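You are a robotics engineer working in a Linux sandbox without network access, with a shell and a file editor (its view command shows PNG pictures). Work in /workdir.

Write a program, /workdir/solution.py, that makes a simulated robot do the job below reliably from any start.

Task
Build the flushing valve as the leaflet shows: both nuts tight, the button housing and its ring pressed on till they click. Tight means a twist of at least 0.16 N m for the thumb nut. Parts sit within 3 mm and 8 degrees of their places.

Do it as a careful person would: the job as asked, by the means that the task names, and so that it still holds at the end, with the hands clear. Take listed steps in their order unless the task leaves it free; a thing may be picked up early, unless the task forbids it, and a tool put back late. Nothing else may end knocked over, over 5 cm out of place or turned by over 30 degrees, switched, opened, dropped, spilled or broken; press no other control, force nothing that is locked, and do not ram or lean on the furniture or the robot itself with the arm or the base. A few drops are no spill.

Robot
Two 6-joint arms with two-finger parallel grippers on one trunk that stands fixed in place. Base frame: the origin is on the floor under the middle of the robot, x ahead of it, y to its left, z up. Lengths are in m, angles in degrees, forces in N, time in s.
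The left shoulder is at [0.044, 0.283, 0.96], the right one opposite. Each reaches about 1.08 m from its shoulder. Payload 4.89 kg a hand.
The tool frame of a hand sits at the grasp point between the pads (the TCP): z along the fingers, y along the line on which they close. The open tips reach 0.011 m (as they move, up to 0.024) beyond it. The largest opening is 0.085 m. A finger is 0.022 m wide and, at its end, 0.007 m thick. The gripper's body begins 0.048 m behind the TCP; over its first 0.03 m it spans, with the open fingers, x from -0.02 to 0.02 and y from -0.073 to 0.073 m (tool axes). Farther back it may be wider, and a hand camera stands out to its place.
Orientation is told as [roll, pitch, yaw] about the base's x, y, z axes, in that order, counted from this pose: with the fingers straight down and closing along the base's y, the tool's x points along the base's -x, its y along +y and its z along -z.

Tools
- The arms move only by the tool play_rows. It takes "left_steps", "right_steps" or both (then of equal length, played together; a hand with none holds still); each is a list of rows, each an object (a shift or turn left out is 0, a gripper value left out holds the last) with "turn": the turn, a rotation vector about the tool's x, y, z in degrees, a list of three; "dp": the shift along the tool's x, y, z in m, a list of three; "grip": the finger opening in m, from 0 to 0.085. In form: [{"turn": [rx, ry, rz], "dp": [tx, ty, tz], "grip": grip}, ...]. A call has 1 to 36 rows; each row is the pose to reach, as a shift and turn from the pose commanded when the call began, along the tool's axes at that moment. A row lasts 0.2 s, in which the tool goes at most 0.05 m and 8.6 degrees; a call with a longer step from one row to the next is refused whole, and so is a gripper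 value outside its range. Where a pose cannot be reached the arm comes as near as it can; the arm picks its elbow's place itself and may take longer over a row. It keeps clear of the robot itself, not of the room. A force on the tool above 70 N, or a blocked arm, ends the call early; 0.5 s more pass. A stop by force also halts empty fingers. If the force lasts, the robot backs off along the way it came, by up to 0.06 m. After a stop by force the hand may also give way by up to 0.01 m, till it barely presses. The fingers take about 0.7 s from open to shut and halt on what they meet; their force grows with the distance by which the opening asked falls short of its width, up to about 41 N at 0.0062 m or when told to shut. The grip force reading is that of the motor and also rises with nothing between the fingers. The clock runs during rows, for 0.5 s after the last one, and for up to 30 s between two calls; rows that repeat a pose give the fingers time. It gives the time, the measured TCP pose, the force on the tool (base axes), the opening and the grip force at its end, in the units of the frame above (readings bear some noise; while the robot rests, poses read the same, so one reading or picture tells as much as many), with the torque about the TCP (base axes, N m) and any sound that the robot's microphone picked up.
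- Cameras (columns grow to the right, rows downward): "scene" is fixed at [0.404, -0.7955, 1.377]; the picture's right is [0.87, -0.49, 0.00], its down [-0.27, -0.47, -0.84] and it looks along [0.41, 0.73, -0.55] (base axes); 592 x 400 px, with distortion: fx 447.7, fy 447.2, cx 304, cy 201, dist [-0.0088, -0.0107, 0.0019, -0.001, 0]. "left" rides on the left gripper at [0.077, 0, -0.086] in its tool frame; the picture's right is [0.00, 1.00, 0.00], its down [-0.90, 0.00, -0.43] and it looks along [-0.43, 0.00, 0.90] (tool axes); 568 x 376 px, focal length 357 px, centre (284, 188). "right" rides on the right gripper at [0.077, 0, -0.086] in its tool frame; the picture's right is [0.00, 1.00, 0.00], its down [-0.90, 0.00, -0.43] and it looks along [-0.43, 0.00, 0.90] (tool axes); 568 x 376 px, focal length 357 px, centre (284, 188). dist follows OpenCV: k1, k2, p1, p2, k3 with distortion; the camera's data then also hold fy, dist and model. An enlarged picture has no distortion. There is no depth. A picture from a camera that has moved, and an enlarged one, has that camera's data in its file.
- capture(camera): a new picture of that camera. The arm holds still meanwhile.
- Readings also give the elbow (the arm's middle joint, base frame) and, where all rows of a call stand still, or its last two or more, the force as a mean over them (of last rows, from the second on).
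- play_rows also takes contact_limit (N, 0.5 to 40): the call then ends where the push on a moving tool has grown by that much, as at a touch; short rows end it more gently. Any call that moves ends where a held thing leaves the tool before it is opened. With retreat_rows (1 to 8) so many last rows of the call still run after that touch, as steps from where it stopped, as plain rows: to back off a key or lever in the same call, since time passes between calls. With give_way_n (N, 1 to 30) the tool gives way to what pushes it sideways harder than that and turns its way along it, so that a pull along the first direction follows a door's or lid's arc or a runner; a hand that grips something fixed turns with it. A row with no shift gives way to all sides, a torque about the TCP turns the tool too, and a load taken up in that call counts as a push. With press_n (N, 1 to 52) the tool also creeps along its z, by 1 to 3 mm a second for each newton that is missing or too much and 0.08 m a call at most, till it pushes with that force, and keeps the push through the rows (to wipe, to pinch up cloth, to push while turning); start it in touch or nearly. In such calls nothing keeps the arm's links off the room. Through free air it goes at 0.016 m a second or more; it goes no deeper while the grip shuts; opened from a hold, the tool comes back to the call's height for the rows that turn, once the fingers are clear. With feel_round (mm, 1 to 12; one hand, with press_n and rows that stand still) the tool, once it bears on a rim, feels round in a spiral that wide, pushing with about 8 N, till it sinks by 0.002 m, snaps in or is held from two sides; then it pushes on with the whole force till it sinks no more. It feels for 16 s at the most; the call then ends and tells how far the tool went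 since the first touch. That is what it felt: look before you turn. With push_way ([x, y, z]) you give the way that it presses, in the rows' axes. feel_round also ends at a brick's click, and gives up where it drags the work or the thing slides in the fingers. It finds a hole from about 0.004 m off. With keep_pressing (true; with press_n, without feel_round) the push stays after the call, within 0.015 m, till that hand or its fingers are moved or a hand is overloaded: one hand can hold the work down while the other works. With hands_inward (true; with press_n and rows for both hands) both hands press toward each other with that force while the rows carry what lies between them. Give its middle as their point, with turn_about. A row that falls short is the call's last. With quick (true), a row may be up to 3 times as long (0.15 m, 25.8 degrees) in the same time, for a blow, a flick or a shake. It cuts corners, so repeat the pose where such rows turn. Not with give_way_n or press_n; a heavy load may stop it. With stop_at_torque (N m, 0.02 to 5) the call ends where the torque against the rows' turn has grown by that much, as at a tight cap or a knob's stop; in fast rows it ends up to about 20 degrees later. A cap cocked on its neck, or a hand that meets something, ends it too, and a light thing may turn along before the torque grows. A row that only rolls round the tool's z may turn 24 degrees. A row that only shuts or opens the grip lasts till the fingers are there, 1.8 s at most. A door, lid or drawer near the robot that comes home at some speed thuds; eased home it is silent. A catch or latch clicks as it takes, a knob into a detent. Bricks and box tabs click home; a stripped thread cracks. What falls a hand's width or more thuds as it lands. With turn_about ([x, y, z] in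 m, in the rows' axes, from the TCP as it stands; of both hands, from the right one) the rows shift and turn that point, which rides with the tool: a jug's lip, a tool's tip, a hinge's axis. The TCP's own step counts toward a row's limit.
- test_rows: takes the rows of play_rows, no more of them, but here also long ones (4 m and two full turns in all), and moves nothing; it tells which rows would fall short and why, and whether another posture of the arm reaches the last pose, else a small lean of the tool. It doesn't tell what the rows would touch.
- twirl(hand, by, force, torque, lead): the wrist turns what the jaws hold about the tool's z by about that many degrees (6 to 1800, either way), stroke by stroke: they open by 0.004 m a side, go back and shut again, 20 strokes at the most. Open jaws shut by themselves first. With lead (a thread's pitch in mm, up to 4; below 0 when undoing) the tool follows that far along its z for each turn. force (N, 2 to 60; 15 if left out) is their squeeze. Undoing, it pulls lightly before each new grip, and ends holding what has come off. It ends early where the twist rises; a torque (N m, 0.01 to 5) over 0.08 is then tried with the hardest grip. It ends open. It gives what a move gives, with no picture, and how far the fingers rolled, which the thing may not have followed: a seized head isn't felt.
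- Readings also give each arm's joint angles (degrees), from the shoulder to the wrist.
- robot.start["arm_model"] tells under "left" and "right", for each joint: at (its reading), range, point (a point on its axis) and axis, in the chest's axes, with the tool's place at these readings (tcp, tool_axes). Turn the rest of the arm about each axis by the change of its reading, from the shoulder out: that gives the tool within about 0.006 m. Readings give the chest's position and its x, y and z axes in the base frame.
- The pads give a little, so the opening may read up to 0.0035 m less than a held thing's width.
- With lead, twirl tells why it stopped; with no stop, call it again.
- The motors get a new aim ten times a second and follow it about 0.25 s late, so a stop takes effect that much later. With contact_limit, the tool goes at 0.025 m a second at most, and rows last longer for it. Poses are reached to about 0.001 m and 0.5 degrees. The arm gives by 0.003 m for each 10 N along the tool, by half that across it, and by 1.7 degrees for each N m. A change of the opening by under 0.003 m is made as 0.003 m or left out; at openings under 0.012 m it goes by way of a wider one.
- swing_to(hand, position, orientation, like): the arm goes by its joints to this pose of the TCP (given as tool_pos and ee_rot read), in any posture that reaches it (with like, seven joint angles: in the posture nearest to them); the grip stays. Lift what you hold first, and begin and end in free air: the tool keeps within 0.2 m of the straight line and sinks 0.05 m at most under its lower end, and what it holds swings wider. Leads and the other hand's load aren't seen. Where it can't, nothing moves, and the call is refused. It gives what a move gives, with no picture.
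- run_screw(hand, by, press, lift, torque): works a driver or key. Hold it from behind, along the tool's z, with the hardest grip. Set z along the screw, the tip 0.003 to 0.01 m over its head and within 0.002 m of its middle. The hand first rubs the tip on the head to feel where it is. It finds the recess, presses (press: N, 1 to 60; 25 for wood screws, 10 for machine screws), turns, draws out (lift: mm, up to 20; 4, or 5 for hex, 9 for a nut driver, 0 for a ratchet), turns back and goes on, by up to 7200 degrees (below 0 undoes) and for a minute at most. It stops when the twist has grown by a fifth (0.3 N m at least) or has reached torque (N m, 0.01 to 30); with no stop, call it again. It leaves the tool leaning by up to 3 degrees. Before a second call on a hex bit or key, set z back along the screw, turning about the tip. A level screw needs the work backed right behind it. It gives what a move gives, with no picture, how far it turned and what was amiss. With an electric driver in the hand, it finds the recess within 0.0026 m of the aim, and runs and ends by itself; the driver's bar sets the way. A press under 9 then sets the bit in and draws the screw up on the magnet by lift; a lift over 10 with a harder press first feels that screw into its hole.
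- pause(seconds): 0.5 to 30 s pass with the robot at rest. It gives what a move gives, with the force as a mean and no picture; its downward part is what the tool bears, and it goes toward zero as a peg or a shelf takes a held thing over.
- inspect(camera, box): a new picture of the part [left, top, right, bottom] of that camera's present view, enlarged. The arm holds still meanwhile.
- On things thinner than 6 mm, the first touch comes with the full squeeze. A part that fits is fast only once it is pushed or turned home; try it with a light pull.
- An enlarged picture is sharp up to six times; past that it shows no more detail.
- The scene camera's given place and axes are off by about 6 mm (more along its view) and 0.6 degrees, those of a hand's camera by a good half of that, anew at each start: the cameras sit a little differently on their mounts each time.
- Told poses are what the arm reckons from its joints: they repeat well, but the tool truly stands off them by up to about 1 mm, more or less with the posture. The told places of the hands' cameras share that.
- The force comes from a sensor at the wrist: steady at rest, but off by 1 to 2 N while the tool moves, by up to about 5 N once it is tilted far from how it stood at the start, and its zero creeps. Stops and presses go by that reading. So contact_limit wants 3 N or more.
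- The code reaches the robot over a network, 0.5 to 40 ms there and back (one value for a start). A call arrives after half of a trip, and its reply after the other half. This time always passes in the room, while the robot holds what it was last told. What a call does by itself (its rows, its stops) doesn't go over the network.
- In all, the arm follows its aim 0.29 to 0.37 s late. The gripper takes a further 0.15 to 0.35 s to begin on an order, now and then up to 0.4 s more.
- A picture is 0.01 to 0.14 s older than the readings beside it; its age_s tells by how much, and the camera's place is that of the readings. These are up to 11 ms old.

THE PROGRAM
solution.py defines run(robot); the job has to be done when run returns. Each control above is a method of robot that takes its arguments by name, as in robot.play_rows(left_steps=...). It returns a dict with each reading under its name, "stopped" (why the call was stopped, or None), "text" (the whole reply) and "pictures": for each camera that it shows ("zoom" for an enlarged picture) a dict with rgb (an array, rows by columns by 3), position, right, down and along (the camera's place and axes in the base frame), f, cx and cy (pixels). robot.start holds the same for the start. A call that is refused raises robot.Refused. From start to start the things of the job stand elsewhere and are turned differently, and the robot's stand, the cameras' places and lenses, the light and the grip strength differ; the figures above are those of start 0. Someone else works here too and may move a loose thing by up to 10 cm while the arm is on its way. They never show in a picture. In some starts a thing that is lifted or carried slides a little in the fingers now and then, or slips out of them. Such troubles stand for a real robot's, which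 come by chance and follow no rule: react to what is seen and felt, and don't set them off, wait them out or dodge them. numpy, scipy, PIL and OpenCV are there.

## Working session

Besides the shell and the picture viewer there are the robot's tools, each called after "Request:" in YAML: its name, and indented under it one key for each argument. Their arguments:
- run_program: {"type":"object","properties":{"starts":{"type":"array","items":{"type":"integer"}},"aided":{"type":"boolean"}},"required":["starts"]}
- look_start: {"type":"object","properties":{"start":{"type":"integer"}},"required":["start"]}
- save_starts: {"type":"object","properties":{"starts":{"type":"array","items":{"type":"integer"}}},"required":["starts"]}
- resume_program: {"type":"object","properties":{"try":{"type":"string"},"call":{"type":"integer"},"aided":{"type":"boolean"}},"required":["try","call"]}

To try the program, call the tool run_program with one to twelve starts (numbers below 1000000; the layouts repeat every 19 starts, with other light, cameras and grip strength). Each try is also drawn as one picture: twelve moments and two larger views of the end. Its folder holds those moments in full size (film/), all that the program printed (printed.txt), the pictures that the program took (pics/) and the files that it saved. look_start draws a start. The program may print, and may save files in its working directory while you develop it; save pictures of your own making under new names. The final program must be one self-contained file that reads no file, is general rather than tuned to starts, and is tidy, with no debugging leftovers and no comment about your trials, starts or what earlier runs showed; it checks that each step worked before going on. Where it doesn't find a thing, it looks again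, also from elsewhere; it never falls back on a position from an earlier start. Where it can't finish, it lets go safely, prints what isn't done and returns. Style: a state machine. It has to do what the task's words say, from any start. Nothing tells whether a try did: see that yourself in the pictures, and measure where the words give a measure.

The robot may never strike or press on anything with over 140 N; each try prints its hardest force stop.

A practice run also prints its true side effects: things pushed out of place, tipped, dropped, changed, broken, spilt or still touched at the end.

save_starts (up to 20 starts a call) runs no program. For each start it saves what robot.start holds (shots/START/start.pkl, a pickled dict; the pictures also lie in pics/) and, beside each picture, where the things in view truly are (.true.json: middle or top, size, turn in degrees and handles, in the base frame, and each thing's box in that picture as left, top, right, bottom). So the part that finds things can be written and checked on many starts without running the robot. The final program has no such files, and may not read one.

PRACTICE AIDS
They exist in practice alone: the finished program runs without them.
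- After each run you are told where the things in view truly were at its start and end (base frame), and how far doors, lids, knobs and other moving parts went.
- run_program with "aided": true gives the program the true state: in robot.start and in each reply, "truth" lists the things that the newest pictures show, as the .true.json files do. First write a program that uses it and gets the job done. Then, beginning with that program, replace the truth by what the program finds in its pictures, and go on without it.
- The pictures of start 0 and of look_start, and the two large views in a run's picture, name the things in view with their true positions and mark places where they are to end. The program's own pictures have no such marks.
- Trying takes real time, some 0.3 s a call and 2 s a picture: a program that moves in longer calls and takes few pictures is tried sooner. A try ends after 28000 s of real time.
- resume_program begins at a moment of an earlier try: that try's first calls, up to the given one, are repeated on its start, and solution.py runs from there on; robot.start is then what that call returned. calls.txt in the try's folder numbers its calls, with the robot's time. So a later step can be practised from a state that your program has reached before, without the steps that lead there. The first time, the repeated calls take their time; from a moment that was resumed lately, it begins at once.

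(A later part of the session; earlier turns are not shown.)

```bash
cd /workdir && cat dev/build.sh dev/hooks.py dev/drop.py dev/truth.py dev/resume.py dev/sum.sh dev/log.sh
```

```text
#!/bin/bash
# usage: dev/build.sh [extra files...]  -> solution.py
cd /workdir; cat src/*.py "$@" > solution.py; python3 -c "compile(open('solution.py').read(),'s','exec')"

import pickle as _pk, time as _time
_LOG=[]; _SHOTS=[]; _JOB=[None]
def say(*a):
    t=_JOB[0].link.readings.get('t',0) if _JOB[0] else 0
    _LOG.append(f'[{t:6.1f} #{_N[0]}] '+' '.join(str(x) for x in a)); open('log.txt','a').write(_LOG[-1]+'\n')
_N=[0]; STOP_AT_SURVEY=True
_call=Link.call
def _logged_call(self,control,**kw):
    _N[0]+=1
    r=_call(self,control,**kw)
    if control not in('capture','inspect'):
        side=kw.get('hand') or ('left' if 'left_steps' in kw else 'right' if 'right_steps' in kw else None)
        extra={k:v for k,v in kw.items() if 'steps' not in k and k not in('seconds',)}
        snd=[f'{k}={v}' for k,v in r.items() if 'sound' in k or 'heard' in k]
        if r.get('stopped') or snd or control=='twirl' or 'press_n' in kw:
            say('   ',control,extra,'stopped=',str(r.get('stopped')).split('): ')[-1][:70],snd,'F',r.get(f'{side}_contact_force'),'T',r.get(f'{side}_ft_torque'),'z',r.get(f'{side}_tool_pos'),r.get(f'{side}_ee_rot') if control=='twirl' else '','gap',r.get(f'{side}_finger_gap'))
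    return r
Link.call=_logged_call
_match=match
_QUIET=[]
def _name(shape): return next((k for k,v in {**SHAPES,**RODS}.items() if v.solids is shape.solids),'?')
def match(s,shape,guesses,window,spread,others=(),**kw):
    f=_match(s,shape,guesses,window,spread,others,**kw)
    d=(f.pose[:3,3]-guesses[0][:3,3])/MM; r=turn_vector(f.pose[:3,:3]@guesses[0][:3,:3].T)
    if _QUIET:
        if f.support<=_QUIET[0]: return f
        if _QUIET[0]>=0: _SHOTS.pop()
        _QUIET[0]=f.support
    n=len(_SHOTS)
    (say if not _QUIET else lambda m: _QUIET.__setitem__(slice(1,None),[m]))(f'    fit{n} {_name(shape)} sup {f.support:.2f} c {f.certainty:.2f} d {np.round(d,1)} r {np.round(r,1)} at {np.round(f.pose[:3,3]/MM,1)}')
    _SHOTS.append(dict(rgb=s.rgb,f=s.f,cx=s.centre[0]+.5,cy=s.centre[1]+.5,camera=s.camera,kind=_name(shape),pose=f.pose,guess=guesses[0],support=f.support,
        others=[(_name(o.shape),o.pose) for o in list(others)+s.blockers[1:]],tool=s.blockers[0].pose if s.blockers else None,gap=getattr(s,'gap',None),tag=f'{_name(shape)} {f.support:.2f}/{f.certainty:.2f}',
        window=window,spread=spread,guesses=guesses,kw=kw))
    return f
_mk=Arm._shot
def _mk2(self,picture,held):
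    s=_mk(self,picture,held); s.gap=self.gap; return s
Arm._shot=_mk2
_solve=solve_mount
def solve_mount(views,mount,target):
    m,f,miss=_solve(views,mount,target); d=inverse(CAMERA_MOUNT)@m
    say('    mount',len(views),np.round(d[:3,3]/MM,2),np.round(turn_vector(d[:3,:3]),2),'base',np.round(f[:3,3]/MM,1),np.round(f[:3,2],4),'miss',round(miss.max()/MM,2))
    return m,f,miss
def _wrap(name):
    def w(self):
        h=self.hold
        say(name.upper(),(f'{h.part.kind} {h.arm.side}' if h and name not in('plan','survey') else ''))
        try:
            t0=_time.process_time(); r=getattr(super(Dev,self),name)()
            if name=='plan': say('    ->',r.name,self.hold and (self.hold.part.kind,self.hold.arm.side,round(angle_between(self.hold.in_hand[:3,2],-EZ))),None if self.set_down_at is None else np.round(self.set_down_at[:2,3],3),f'{_time.process_time()-t0:.1f}s'); _keep(self,r)
            if name=='check': say('    seated off',np.round((inverse(self.bench.base.pose@STEPS[len(self.bench.fitted)-1].seat)@h.part.pose)[:3,3]/MM,2))
            if name=='survey': say('    found',[(p.kind,np.round(p.place/MM),round(tilt(p.pose))) for p in self.bench.loose if p.kind in self.fallen or tilt(p.pose)>0.1])
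            return r
        except Setback as e:
            say('  SETBACK',e)
            if name=='survey' and STOP_AT_SURVEY: self.effort=99
            raise
    return w
def _quiet(fn,*a):
    _QUIET[:]=[-1]
    try: return fn(*a)
    finally:
        if len(_QUIET)>1: say(_QUIET[1])
        _QUIET.clear()
class Dev(Job):
    def measure_in_hand(self):
        h=self.hold; a=h.in_hand; _quiet(super().measure_in_hand); b=h.in_hand
        say('    in hand change',np.round((b-a)[:3,3]/MM,2),np.round(turn_vector(b[:3,:3]@a[:3,:3].T),1),'bias',np.round(h.misjudged/MM,1))
    def check_grip(self):
        a=self.hold.arm; say(f'    grip {a.gap/MM:.1f} of {self.hold.grip.width} force',a._read('grasp_force')); return super().check_grip()
    def over_seat(self):
        o=super().over_seat(); say(f'    over seat {o/MM:.2f}  F',self.hold.arm.force); return o
for _s in State: setattr(Dev,_s.name.lower(),_wrap(_s.name.lower()))
def _keep(job,state):
    robot=job.link.robot; job.link.robot=None; rd=job.link.readings; job.link.readings={k:v for k,v in rd.items() if k!='pictures'}
    st={k:v for k,v in robot.start.items() if k!='truth'}
    try: _KEPT[_N[0]]=_dill((job,state,st))
    finally: job.link.robot=robot; job.link.readings=rd
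_KEPT={}
def _dill(x):
    import io
    class P(_pk.Pickler):
        def persistent_id(s,o):
            if isinstance(o,type) and globals().get(o.__name__) is o and o.__module__==Job.__module__: return ('c',o.__name__)
            if isinstance(o,State): return ('s',o.name)
            if isinstance(o,Shape): return next((('h',k) for k,v in SHAPES.items() if v is o),None)
            if isinstance(o,np.ndarray) and o.dtype==np.uint8 and o.ndim==3: return ('z',o.shape)
    b=io.BytesIO(); P(b).dump(x); return b.getvalue()
def _undill(b):
    import io
    class U(_pk.Unpickler):
        def persistent_load(s,i): return {'c':lambda n:globals()[n],'s':lambda n:State[n],'h':lambda n:SHAPES[n],'z':lambda n:np.zeros(n,np.uint8)}[i[0]](i[1])
    return U(io.BytesIO(b)).load()
def run(robot):
    _JOB[0]=job=Dev(robot)
    try: job.run()
    finally: _pk.dump(_SHOTS,open('shots.pkl','wb')); _pk.dump(_KEPT,open('kept.pkl','wb'))

# practice only: lets parts go in mid-carry to exercise the recovery
_DROPPED=set(); _RNG=[None]; DROP_P=0.55; DROP_KINDS=None
_go=Arm.go
def _dropping_go(self,*goals,**kw):
    j=_JOB[0]
    if _RNG[0] is None: _RNG[0]=np.random.default_rng(int(abs(self.shoulder).sum()*1e7)%100000+globals().get('SEED',0))
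    n=len(j.bench.fitted)
    if j.holding and len(goals)>2 and kw.get('shift')==0.03 and n not in _DROPPED and j.set_down_at is None:
        _DROPPED.add(n)
        if _RNG[0].random()<DROP_P and (DROP_KINDS is None or j.hold.part.kind in DROP_KINDS):
            steps=[s for a,b in zip((self.tool,*goals),goals) for s in self.line(a,b,0.03)]
            k=int(_RNG[0].integers(2,len(steps)+1))
            self.move(*steps[:k],shift=0.031); self.move(*(steps[k:k+2] or steps[-1:]),shift=0.031,gap=min(OPEN,self.gap+0.014)); self.pause(1); self.grip(0)
            say('  DROP',j.hold.part.kind,f'{k}/{len(steps)}','from',np.round((self.tool[:3,3]-j.bench.base.place)/MM))
            raise Setback('dropped')
    return _go(self,*goals,**kw)
Arm.go=_dropping_go
_tcall=Link.call; _TRUE={}
def _truth_call(self,control,**kw):
    r=_tcall(self,control,**kw); j=_JOB[0]
    if j and control=='capture':
        for t in r.get('truth') or []:
            k=TRUE_KINDS.get(t['name'])
            if k in j.fallen and k in j.bench.missing([]):
                m=f"    true {k} {np.round(np.array(t['centre'])/MM)} z {t.get('foot_top_z')} {({a:b for a,b in t.items() if 'tilt' in a or 'tip' in a or 'up' in a})}"
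                if m not in _TRUE: _TRUE[m]=1; say(m)
    return r
Link.call=_truth_call

TRUE_KINDS={"flushing valve base":"base","valve seal":"seal","overflow pipe":"pipe","large float":"large float","small float":"small float","valve bridge":"bridge","large button":"large button","small button":"small button","thumb nut":"nut","button housing":"housing","button ring":"ring"}
def true_parts(things):
    out=[]
    for t in things:
        k=TRUE_KINDS.get(t['name'])
        if not k: continue
        R=turn(EZ,t['yaw'] if k in PERIODS else 0); c=np.array([t['centre'][0],t['centre'][1],t['foot_top_z'][0]])
        if k=='small button': c=c-R@EX*0.0122
        if k=='large button': c=c+R@EX*0.0082
        out.append(Part(k,pose(c,R)))
    return out
class BoxTable:
    def __init__(s,parts):
        P=np.array([p.place for p in parts]); s.lo=P.min(0)[:2]-0.05; s.hi=P.max(0)[:2]+0.05; s.lo=np.minimum(s.lo,(0.64,-0.6)); s.hi=np.maximum(s.hi,(1.08,0.6))
        s.obstacles=np.array([(max(1.10,s.hi[0]+0.01),y,TABLE_Z+z) for y in np.arange(-0.25,0.25,0.01) for z in np.arange(0.01,0.3,0.02)])
    def spots(s,near,within,margin):
        g=np.array([(x,y,TABLE_Z) for x in np.arange(s.lo[0]+margin,s.hi[0]-margin,0.015) for y in np.arange(s.lo[1]+margin,s.hi[1]-margin,0.015)])
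        d=norm(g-near); return list(g[np.argsort(d)][:int((d<within).sum())])

def restore(robot,run,call):
    job,state,st=_undill(_pk.load(open(f'/workdir/runs/{run}/kept.pkl','rb'))[call])
    job.link.robot=robot; _JOB[0]=job; _N[0]=call
    job.searches=getattr(job,'searches',1)
    for a in job.arms: a.wide=st['pictures'][a.side]
    robot.start={**st,**{k:v for k,v in robot.start.items() if k!='pictures'}}
    return job,state
def snap(arm,pts,tag,border=0.01):
    s=arm.zoom(pts,border); _SHOTS.append(dict(rgb=s.rgb,f=s.f,cx=s.centre[0]+.5,cy=s.centre[1]+.5,camera=s.camera,tool=arm.tool,gap=arm.gap,tag=tag)); return s
def run(robot):
    job,state=restore(robot,*FROM)
    try: body(job,state) if 'body' in globals() else job.run(state)
    finally: _pk.dump(_SHOTS,open('shots.pkl','wb')); _pk.dump(_KEPT,open('kept.pkl','wb'))
#!/bin/bash
# dev/sum.sh PREFIX : unusual events of all runs with that prefix
cd /workdir/runs; for r in $1*; do echo "== $r $(tail -1 $r/log.txt | cut -c1-14)"; python3 - $r <<'P'
import sys,re
st=''
for l in open(sys.argv[1]+'/log.txt'):
    l=re.sub(r'  +',' ',l.strip()); h,b=l.split('] ',1); n=h.split('#')[1]
    if re.match(r'[A-Z_]{3,}\b',b) and not b.startswith('SETBACK'): st=b; continue
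    out=None
    if b.startswith('SETBACK'): out=b[8:].split('; the comm')[0]
    elif 'left the tool' in b or 'thud' in b or 'crack' in b: out='LOST/THUD '+b[b.find(' z '):]
    elif b.startswith('in hand change'):
        v=[float(x) for x in re.findall(r'-?\d+\.\d*',b)]
        if max(map(abs,v[:3]))>1.8 or max(map(abs,v[3:6]))>2: out=b.split(' bias')[0]
    elif b.startswith('seated off'):
        v=[float(x) for x in re.findall(r'-?\d+\.\d*',b)]
        if max(map(abs,v))>1.3: out=b
    elif b.startswith('over seat'):
        v=float(b.split()[2]); k=' '.join(st.split()[1:-1])
        if v>{'seal':53,'large float':22,'nut':8.5,'ring':4,'housing':3}.get(k,1.5): out=b
    elif b.startswith('fit') and not st.startswith(('SURVEY',)):
        if float(re.search(r'sup (\S+)',b).group(1))<0.68: out=b.split(' d ')[0]
    elif 'press_n' in b and '20' not in b.split('}')[0]: out=b.split(' F ')[0]
    if out: print(f'  #{n} {st}: {out}'[:170])
P
done
#!/bin/bash
# dev/log.sh RUN : the log without the survey's and calibration's fits
awk '/\] (SURVEY|CALIBRATE)/{q=1} /\] (PLAN|RECOVER|FINISH)/{q=0} !(q && /fit[0-9]/)' /workdir/runs/$1/log.txt | grep -v "\] PLAN" | sed 's/  */ /g; s/play_rows //; s/the force on the tool changed by as much as was asked[^[]*/TOUCH /' | cut -c1-${2:-170}
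```

```bash
cd /workdir && cat src/a_base.py src/b_shapes.py src/c_fit.py
```

```text
"""Builds the flushing valve of the leaflet with two arms.

A state machine surveys the table, calibrates the hand cameras, draws the base
within reach and then fits the parts one by one. Every part is found and
measured by matching a model of its edges to the hand cameras' pictures: on
the table, in the fingers, and again in its place on the valve.
"""
from collections import Counter
from contextlib import suppress
from dataclasses import dataclass
from enum import Enum, IntEnum, auto
from itertools import chain, islice, product

import cv2
import numpy as np
from scipy import ndimage
from scipy.optimize import least_squares
from scipy.spatial.transform import Rotation

MM = 1e-3
TABLE_Z = 0.74
EX, EY, EZ = np.eye(3)


# ---------------------------------------------------------------- poses (4 x 4 matrices)

def pose(position=(0, 0, 0), axes=None):
    matrix = np.eye(4)
    matrix[:3, 3] = position
    if axes is not None:
        matrix[:3, :3] = axes
    return matrix


def turn(axis, degrees):
    return Rotation.from_rotvec(np.asarray(axis, float) * degrees, degrees=True).as_matrix()


def turn_vector(axes):
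    return Rotation.from_matrix(axes).as_rotvec(degrees=True)


def inverse(matrix):
    return pose(-matrix[:3, :3].T @ matrix[:3, 3], matrix[:3, :3].T)


def apply(matrix, points):
    return points @ matrix[:3, :3].T + matrix[:3, 3]


def shifted(matrix, offset):
    return pose(matrix[:3, 3] + offset, matrix[:3, :3])


def turned_about(matrix, point, axes):
    return pose(point + axes @ (matrix[:3, 3] - point), axes @ matrix[:3, :3])


def level(matrix, height=None):
    """The upright pose with the same place and yaw, or that place at another height."""
    x, y, z = matrix[:3, 3]
    return pose((x, y, z if height is None else height), turn(EZ, heading(matrix[:3, 0])))


def norm(vectors):
    return np.linalg.norm(vectors, axis=-1)


def unit(vectors):
    return vectors / np.maximum(norm(vectors), 1e-12)[..., None]


def heading(vector):
    return np.degrees(np.arctan2(vector[1], vector[0]))


def direction(degrees):
    return np.array([np.cos(np.radians(degrees)), np.sin(np.radians(degrees)), 0])


def angle_between(a, b):
    return np.degrees(np.arctan2(norm(np.cross(a, b)), a @ b))


def tilt(matrix):
    return angle_between(matrix[:3, 2], EZ)


def wrapped(degrees, period=360):
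    return (degrees + period / 2) % period - period / 2


def swing(a, b):
    """The smallest turn that takes direction a to direction b."""
    return turn(unit(np.cross(a, b)), angle_between(a, b))


# ---------------------------------------------------------------- models of the parts

@dataclass
class Solid:
    """An upright tube cut by planes (normal . point <= offset); lengths in m."""
    at: np.ndarray
    inner: float
    outer: float
    low: float
    high: float
    planes: list
    outline: np.ndarray

    def hides(self, points, eye, slack=0.2 * MM):
        """Which of the points the solid hides from the eye."""
        rays = eye - points
        first, last = np.zeros(len(points)), np.ones(len(points))
        for normal, offset in [(EZ, self.high), (-EZ, -self.low)] + self.planes:
            rate = rays @ normal
            rate = np.where(np.abs(rate) < 1e-9, 1e-9, rate)
            crossing = (offset - slack - points @ normal) / rate
            first = np.where(rate < 0, np.maximum(first, crossing), first)
            last = np.where(rate > 0, np.minimum(last, crossing), last)
        start, run = points[:, :2] - self.at, rays[:, :2]
        closest = -(start * run).sum(1) / np.maximum((run * run).sum(1), 1e-12)

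        def radius(share):
            return norm(start + run * share[:, None])

        return ((first < last) & (radius(np.clip(closest, first, last)) < self.outer - slack)
                & (np.maximum(radius(first), radius(last)) > self.inner + slack))


class Shape:
    """Sharp edges and solids of a part. Built in mm, z up, the origin under its middle."""
    SPACING = 1.5

    def __init__(self):
        self.points, self.tangents = np.zeros((0, 3)), np.zeros((0, 3))
        self.walls, self.solids = [], []

    def _add(self, points, tangents):
        self.points = np.vstack([self.points, points * MM])
        self.tangents = np.vstack([self.tangents, tangents])
        return self

    def circles(self, *rims, at=(0, 0), arc=(0, 360)):
        for radius, z in rims:
            count = max(16, int(np.radians(arc[1] - arc[0]) * radius / self.SPACING))
            a = np.radians(np.interp(np.arange(count) + 0.5, (0, count), arc))
            self._add(np.stack([at[0] + radius * np.cos(a), at[1] + radius * np.sin(a), z + 0 * a], 1),
                      np.stack([-np.sin(a), np.cos(a), 0 * a], 1))
        return self

    def lines(self, *corners):
        for a, b in zip(np.array(corners, float), np.array(corners[1:], float)):
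            count = max(2, int(norm(b - a) / self.SPACING))
            share = (np.arange(count)[:, None] + 0.5) / count
            self._add(a + (b - a) * share, np.tile(unit(b - a), (count, 1)))
        return self

    def tube(self, inner, outer, low, high, at=(0, 0), planes=(), round_wall=True):
        at, planes = np.array(at) * MM, [(normal, offset * MM) for normal, offset in planes]
        a = np.linspace(0, 2 * np.pi, 24, endpoint=False)
        outline = np.stack([at[0] + outer * MM * np.cos(a), at[1] + outer * MM * np.sin(a), 0 * a], 1)
        for normal, offset in planes:
            outline -= np.maximum(outline @ normal - offset, 0)[:, None] * normal
        outline = np.vstack([outline + EZ * low * MM, outline + EZ * high * MM])
        solid = Solid(at, inner * MM if inner else -1.0, outer * MM, low * MM, high * MM, planes, outline)
        self.solids.append(solid)
        if round_wall and high - low > 3:
            self.walls.append(solid)
        return self

    def box(self, xs, ys, zs, hole=0):
        planes = [(-EX, -xs[0]), (EX, xs[1]), (-EY, -ys[0]), (EY, ys[1])]
        return self.tube(hole, 2 * np.hypot(max(np.abs(xs)), max(np.abs(ys))), *zs, planes=planes, round_wall=False)

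    def slab(self, half_x, half_y, height, hole=0):
        corners = [(half_x, half_y), (-half_x, half_y), (-half_x, -half_y), (half_x, -half_y)]
        for z in (0, height):
            self.lines(*[(x, y, z) for x, y in corners + corners[:1]])
        for x, y in corners:
            self.lines((x, y, 0), (x, y, height))
        return self.box((-half_x, half_x), (-half_y, half_y), (0, height), hole)

    def squashed(self, axis, share):
        """The shape as it looks when squeezed to this share of its width along the axis."""
        shape, squeeze = Shape(), np.eye(3) - (1 - share) * np.outer(axis, axis)
        shape.points, shape.tangents, shape.solids = self.points @ squeeze, unit(self.tangents @ squeeze), self.solids
        return shape

    @property
    def outline(self):
        return np.vstack([solid.outline for solid in self.solids])

    def edges_from(self, eye):
        """Points and tangents of the sharp edges, and of the round walls' flanks as the eye sees them."""
        points, tangents = [self.points], [self.tangents]
        for wall in self.walls:
            to_eye = eye[:2] - wall.at
            if norm(to_eye) < 1.3 * wall.outer:
                continue
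            z = np.arange(wall.low + MM, wall.high - 0.5 * MM, self.SPACING * MM)
            for side in (1, -1):
                angle = heading(to_eye) + side * np.degrees(np.arccos(wall.outer / norm(to_eye)))
                foot = np.append(wall.at, 0) + wall.outer * direction(angle)
                if all(foot @ normal <= offset for normal, offset in wall.planes):
                    points.append(foot + z[:, None] * EZ)
                    tangents.append(np.tile(EZ, (len(z), 1)))
        return np.vstack(points), np.vstack(tangents)


POST_X = 45 * MM
PIN_TOP, POST_TOP, STUD_TOP = 82 * MM, 135 * MM, 159 * MM


def base_shape():
    pin, post, stud = PIN_TOP / MM, POST_TOP / MM, STUD_TOP / MM
    shape = Shape().slab(68, 58, 6)
    shape.circles((55, 6), (55, 18), (30, 18), (30, 28.4), (6, pin - 2), (4, pin))
    shape.tube(0, 55, 6, 18).tube(0, 30, 18, 28.4).tube(0, 6, 28.4, pin - 2).tube(0, 4, pin - 2.5, pin)
    for at in ((POST_X / MM, 0), (-POST_X / MM, 0)):
        shape.circles((7, post), (4, stud - 2), (3, stud), at=at)
        shape.tube(0, 7, 18, post, at).tube(0, 4, post, stud - 2, at).tube(0, 3, stud - 2.5, stud, at)
    return shape


def float_shape(radius, height):
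    shape = Shape().circles((15.6, height - 1.2), (16.8, height), (radius - 1.5, height), (radius, height - 1.5),
                            (15.6, 1.2), (16.8, 0), (radius - 1.5, 0), (radius, 1.5))
    return shape.tube(15.6, radius, 1.5, height - 1.5).tube(16.8, radius - 1.5, 0, height, round_wall=False)


def button_shape(flat, side, dot_x, dot_radius):
    """A piece of a 40 mm cylinder on the given side (+1 or -1) of its flat face at x = flat."""
    radius, height, middle = 19.9, 23.8, 0 if side > 0 else 180
    half_arc, half_chord = np.degrees(np.arccos(side * flat / radius)), np.sqrt(radius ** 2 - flat ** 2)
    shape = Shape().circles((radius, 0), (radius, height), arc=(middle - half_arc, middle + half_arc))
    shape.circles((dot_radius, height + 0.6), at=(dot_x, 0))
    shape.lines(*[(flat, y * half_chord, z * height) for y, z in ((1, 0), (1, 1), (-1, 1), (-1, 0), (1, 0))])
    return shape.tube(0, radius, 0, height, planes=[(-side * EX, -side * flat)])


SHAPES = {
    "base": base_shape(),
    "seal": Shape().circles((28, 0), (28, 4), (13, 4), (13, 14), (6.5, 14), (8, 0))
                   .tube(6.5, 28, 0, 4).tube(6.5, 13, 4, 14),
    "pipe": Shape().circles((21.1, 0), (21.1, 11.5), (15.1, 111.5), (12.1, 113), (8, 0))
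                   .tube(6.5, 21.1, 0, 11.5).tube(12.1, 15.1, 11.5, 111.5).tube(12.1, 13.5, 111, 113),
    "large float": float_shape(27, 34),
    "small float": float_shape(23, 20),
    "bridge": Shape().slab(58, 24, 10, hole=16).circles((16, 0), (16, 10))
                     .circles((4.7, 10), at=(45, 0)).circles((4.7, 10), at=(-45, 0)),
    "nut": Shape().circles((8, 0), (12.3, 4.8), (12.3, 17), (4.2, 17), (4.2, 0))
                  .tube(4.2, 8, 0, 4.8).tube(4.2, 12.3, 4.8, 17),
    "housing": Shape().circles((21, 0), (16.3, 0), (24.5, 20), (24.5, 35.2), (21.4, 36), (20.6, 35.2), (20.6, 26))
                      .tube(15.1, 21, 0, 20).tube(0, 24.5, 20, 26).tube(20.6, 24.5, 26, 35.2)
                      .tube(21.4, 23.7, 34.7, 36),
    "small button": button_shape(4.5, 1, 12.2, 3),
    "large button": button_shape(3.5, -1, -8.3, 6),
    "ring": Shape().circles((28, 0), (25.6, 0), (28, 12), (25, 15), (21, 15), (21, 11))
                   .tube(24.7, 28, 0, 12).tube(21, 25, 11, 15, round_wall=False),
}


def rod_shape(radius, tip_radius, top, length):
    top /= MM
    shape = Shape().circles((radius, top - 2), (tip_radius, top))
    return shape.tube(0, radius, top - length, top - 2).tube(0, tip_radius, top - 2.5, top)


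RODS = {"pin": rod_shape(6, 4, PIN_TOP, 25), "stud": rod_shape(4, 3, STUD_TOP, 13)}


@dataclass(eq=False)
class Body:
    """A shape at a pose."""
    shape: Shape
    pose: np.ndarray

    @property
    def outline(self):
        return apply(self.pose, self.shape.outline)

    def hides(self, points, eye):
        to_own = inverse(self.pose)
        points, eye = apply(to_own, points), apply(to_own, eye)
        return np.any([solid.hides(points, eye) for solid in self.shape.solids], axis=0)


# ---------------------------------------------------------------- matching models to pictures

class Shot:
    """A picture, the pose of its camera (axes: right, down, along) and the bodies that may hide things in it."""

    def __init__(self, picture, camera, blockers=()):
        self.rgb, self.f = picture["rgb"], picture["f"]
        self.centre = np.array([picture["cx"], picture["cy"]]) - 0.5
        self.size = np.array(self.rgb.shape[1::-1])
        self.camera, self.eye, self.blockers = camera, camera[:3, 3], list(blockers)
        self.tone = cv2.GaussianBlur(np.sqrt(self.rgb.astype(np.float32) * 255), (0, 0), 1.0)
        self._slopes = {}

    def project(self, points):
        own = (points - self.eye) @ self.camera[:3, :3]
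        return self.f * own[..., :2] / np.maximum(own[..., 2:], 1e-3) + self.centre

    def on_plane(self, pixels, height):
        """Where the rays through the pixels meet the level plane at this height."""
        flat = (np.asarray(pixels, float) - self.centre) / self.f
        rays = np.concatenate([flat, np.ones_like(flat[..., :1])], -1) @ self.camera[:3, :3].T
        return self.eye + rays * (height - self.eye[2]) / np.minimum(rays[..., 2:], -1e-3)

    def scale(self, points):
        """Pixels per metre at the points."""
        return self.f / np.maximum((points - self.eye) @ self.camera[:3, 2], 1e-3)

    def shows(self, pixels, border=0):
        return np.all((pixels >= border) & (pixels <= self.size - 1 - border), axis=-1)

    def visible_edges(self, body, others=()):
        """The body's unhidden edge points, with their pixels and their normals in the picture."""
        points, tangents = body.shape.edges_from(apply(inverse(body.pose), self.eye))
        points, tangents = apply(body.pose, points), tangents @ body.pose[:3, :3].T
        keep = self.shows(self.project(points), 4)
        for blocker in [body, *others, *self.blockers]:
            if keep.any():
                keep[keep] = ~blocker.hides(points[keep], self.eye)
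        points, tangents = points[keep], tangents[keep]
        pixels = self.project(points)
        along = self.project(points + tangents * MM) - pixels
        keep = norm(along) > 0.25 * MM * self.scale(points)
        return points[keep], pixels[keep], unit(along[keep])[:, ::-1] * [1, -1]

    def edges_near(self, pixels, normals, reach):
        """Offset along each normal to the best edge within reach (pixels), and its strength."""
        steps = np.arange(-np.ceil(reach) - 1, np.ceil(reach) + 1.01, 0.5)
        profile = 0
        for aside in (-1.5, 0, 1.5):
            spots = (pixels + aside * normals[:, ::-1] * [1, -1])[:, None] + normals[:, None] * steps[:, None]
            spots = spots.astype(np.float32)
            profile = profile + cv2.remap(self.tone, spots[..., 0], spots[..., 1], cv2.INTER_LINEAR,
                                          borderMode=cv2.BORDER_REPLICATE) / 3
        slope, steps = norm(profile[:, 2:] - profile[:, :-2]), steps[1:-1]
        left, middle, right = slope[:, :-2], slope[:, 1:-1], slope[:, 2:]
        worth = np.sqrt(middle) * np.exp(-(steps[1:-1] / reach) ** 2) * ((middle >= left) & (middle > right))
        best = np.arange(len(pixels)), worth.argmax(1)
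        left, middle, right = left[best], middle[best], right[best]
        between = np.clip(0.5 * (left - right) / np.minimum(left - 2 * middle + right, -1e-6), -0.5, 0.5)
        return steps[1:-1][best[1]] + 0.5 * between, middle * (worth[best] > 0)

    def slopes(self, shrink):
        """How clearly an edge of each of 12 directions runs through each pixel of the shrunk picture."""
        if shrink not in self._slopes:
            small = cv2.resize(self.tone, None, fx=1 / shrink, fy=1 / shrink, interpolation=cv2.INTER_AREA)
            dx, dy = cv2.Sobel(small, cv2.CV_32F, 1, 0) / 8, cv2.Sobel(small, cv2.CV_32F, 0, 1) / 8
            across = np.array([norm(dx * np.cos(a) + dy * np.sin(a)) for a in np.arange(12) * np.pi / 12])
            clear = np.maximum(across - 1.5 * np.roll(across, 6, axis=0), 0)
            self._slopes[shrink] = (clear / (clear + 6)).astype(np.float32)
        return self._slopes[shrink]


@dataclass
class Match:
    """A fitted pose, the share of the model's visible edges that the picture confirms, and the line of sight.
    Its certainty is that share for the edges of the worst direction, lessened if much of the model is out of sight."""
    pose: np.ndarray
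    support: float = 0.0
    sight: np.ndarray = None
    certainty: float = 0.0

    def standing_at(self, height):
        """The upright pose at a known height on the line of sight; a picture tells distance poorly."""
        return level(shifted(self.pose, self.sight * (height - self.pose[2, 3]) / self.sight[2]))


EDGE_STRENGTH, FEWEST_EDGES = 2.0, 20
ANY_WAY = (5, 5, 5, 5, 5, 5)


def refine(shot, body, spread, others=(), frame=np.eye(3)):
    """Fits the body's edges to those of the picture.

    spread: how far it may shift (mm) along and turn (degrees) about the axes of the frame."""
    stiffness = 1 / np.concatenate([np.array(spread[:3]) * MM, np.radians(spread[3:])]) ** 2
    current, moved = body.pose, np.zeros(6)
    for reach in np.array([1.2, 0.7, 0.4, 0.3]) * MM:
        pivot = apply(current, body.shape.outline.mean(0))
        points, pixels, normals = shot.visible_edges(Body(body.shape, current), others)
        if len(points) < FEWEST_EDGES:
            return Match(body.pose)
        scale = shot.scale(points)
        offsets, strengths = shot.edges_near(pixels, normals, max(2.0, reach * np.median(scale)))
        depthward = -((pixels - shot.centre) * normals).sum(1) / shot.f
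        sideways = np.column_stack([normals, depthward]) @ shot.camera[:3, :3].T
        slopes = np.hstack([sideways @ frame, np.cross(points - pivot, sideways) @ frame])
        misses, weights, step = offsets / scale, np.clip(strengths / EDGE_STRENGTH - 0.7, 0, 1), np.zeros(6)
        for _ in range(6):
            trust = weights / (1 + ((misses - slopes @ step) / (0.4 * reach)) ** 2) / (0.6 * MM) ** 2
            step = np.linalg.solve(slopes.T * trust @ slopes + np.diag(stiffness),
                                   slopes.T @ (trust * misses) - stiffness * moved)
        moved += step
        current = shifted(turned_about(current, pivot, Rotation.from_rotvec(frame @ step[3:]).as_matrix()),
                          frame @ step[:3])
    confirmed = (strengths > EDGE_STRENGTH) & (np.abs(offsets) < np.maximum(1.0, reach * scale))
    worst_direction = np.linalg.eigvals(np.linalg.solve(normals.T @ normals + np.eye(2), normals.T * confirmed @ normals)).real.min()
    facing = ~body.hides(apply(body.pose, body.shape.points), shot.eye)
    return Match(current, confirmed.mean(), unit(np.average(points, 0, weights + 1e-6) - shot.eye),
                 worst_direction * min(1, len(points) / (0.7 * facing.sum())))


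def slide_search(shot, body, window, others=(), normal=EZ):
    """Slides the body's edges over the picture, up to window (m) each way.

    Gives the best few (score, pose), each shifted within the plane with this normal."""
    points, pixels, normals = shot.visible_edges(body, others)
    if len(points) < FEWEST_EDGES:
        return []
    middle = points.mean(0)
    shrink = max(1, int(round(shot.scale(middle) * MM / 2.2)))
    slopes = shot.slopes(shrink)
    half = int(np.ceil(window * shot.scale(middle) / shrink))
    pick = np.linspace(0, len(points) - 1, min(len(points), 260)).astype(int)
    cells = np.rint((pixels[pick] + 0.5) / shrink - 0.5).astype(int)
    bins = np.rint(np.arctan2(normals[pick, 1], normals[pick, 0]) / np.pi * 12).astype(int) % 12
    scores = np.zeros((2 * half + 1, 2 * half + 1), np.float32)
    height, width = slopes.shape[1:]
    for (u, v), way in zip(cells - half, bins):
        left, top = max(u, 0), max(v, 0)
        patch = slopes[way, top:min(v + 2 * half + 1, height), left:min(u + 2 * half + 1, width)]
        scores[top - v:top - v + patch.shape[0], left - u:left - u + patch.shape[1]] += patch
    peaks = np.argwhere(scores == ndimage.maximum_filter(scores, 5))
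    found = []
    for v, u in sorted(peaks, key=lambda peak: -scores[tuple(peak)])[:2]:
        flat = (shot.project(middle) + (np.array([u, v]) - half) * shrink - shot.centre) / shot.f
        ray = shot.camera[:3, :3] @ np.append(flat, 1)
        spot = shot.eye + ray * ((middle - shot.eye) @ normal) / (ray @ normal)
        found.append((scores[v, u] / len(pick), shifted(body.pose, spot - middle)))
    return found


def match(shot, shape, guesses, window, spread, others=(), frame=np.eye(3), normal=EZ, tries=3):
    """The best fit of the shape near any of the guessed poses."""
    starts = [found for guess in guesses
              for found in slide_search(shot, Body(shape, guess), window, others, normal)]
    starts.sort(key=lambda found: -found[0])
    fits = [refine(shot, Body(shape, start), spread, others, frame) for _, start in starts[:tries]]
    return max(fits, key=lambda fit: fit.support + fit.certainty, default=Match(guesses[0]))


def climb(shot, shape, fit, others=()):
    """Tries other tilts and distances round a fit for as long as that improves it."""
    while 0.05 < fit.certainty < 0.88:
        middle = apply(fit.pose, shape.outline.mean(0))
        guesses = [turned_about(fit.pose, middle, turn(axis, angle)) for axis in np.eye(3) for angle in (-12, -5, 5, 12)]
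        guesses += [shifted(fit.pose, distance * MM * fit.sight) for distance in (-16, -8, 0, 8)]
        better = match(shot, shape, guesses, 0.005, ANY_WAY, others, tries=8)
        if better.support + better.certainty < fit.support + fit.certainty + 0.05:
            break
        fit = better
    return fit


def solve_mount(views, mount, target):
    """The camera's pose on the tool that best explains the views of one target, the target's pose,
    and each view's miss (m). A view is the tool's pose and the target's pose in the camera's frame."""
    points = np.array(list(product((-0.05, 0.05), (-0.05, 0.05), (0.0, 0.02))) + [(-POST_X, 0, 0.15), (POST_X, 0, 0.15)])

    def changed(start, change):
        return start @ pose(change[:3] * MM, turn(change[3:], 1))

    def misses(change):
        seen = [apply(in_camera, points) for _, in_camera in views]
        expected = [apply(inverse(tool @ changed(mount, change[:6])) @ changed(target, change[6:]), points) for tool, _ in views]
        return np.array([a[:, :2] - b[:, :2] * a[:, 2:] / b[:, 2:] for a, b in zip(seen, expected)])

    usual = np.array([3, 3, 3, 0.5, 0.5, 0.5, 20, 20, 2, 0.1, 0.1, 5])
    change = least_squares(lambda x: np.append(misses(x) / (0.5 * MM), x / usual), np.zeros(12), loss="soft_l1").x
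    return changed(mount, change[:6]), changed(target, change[6:]), np.sqrt((misses(change) ** 2).mean((1, 2)))
```

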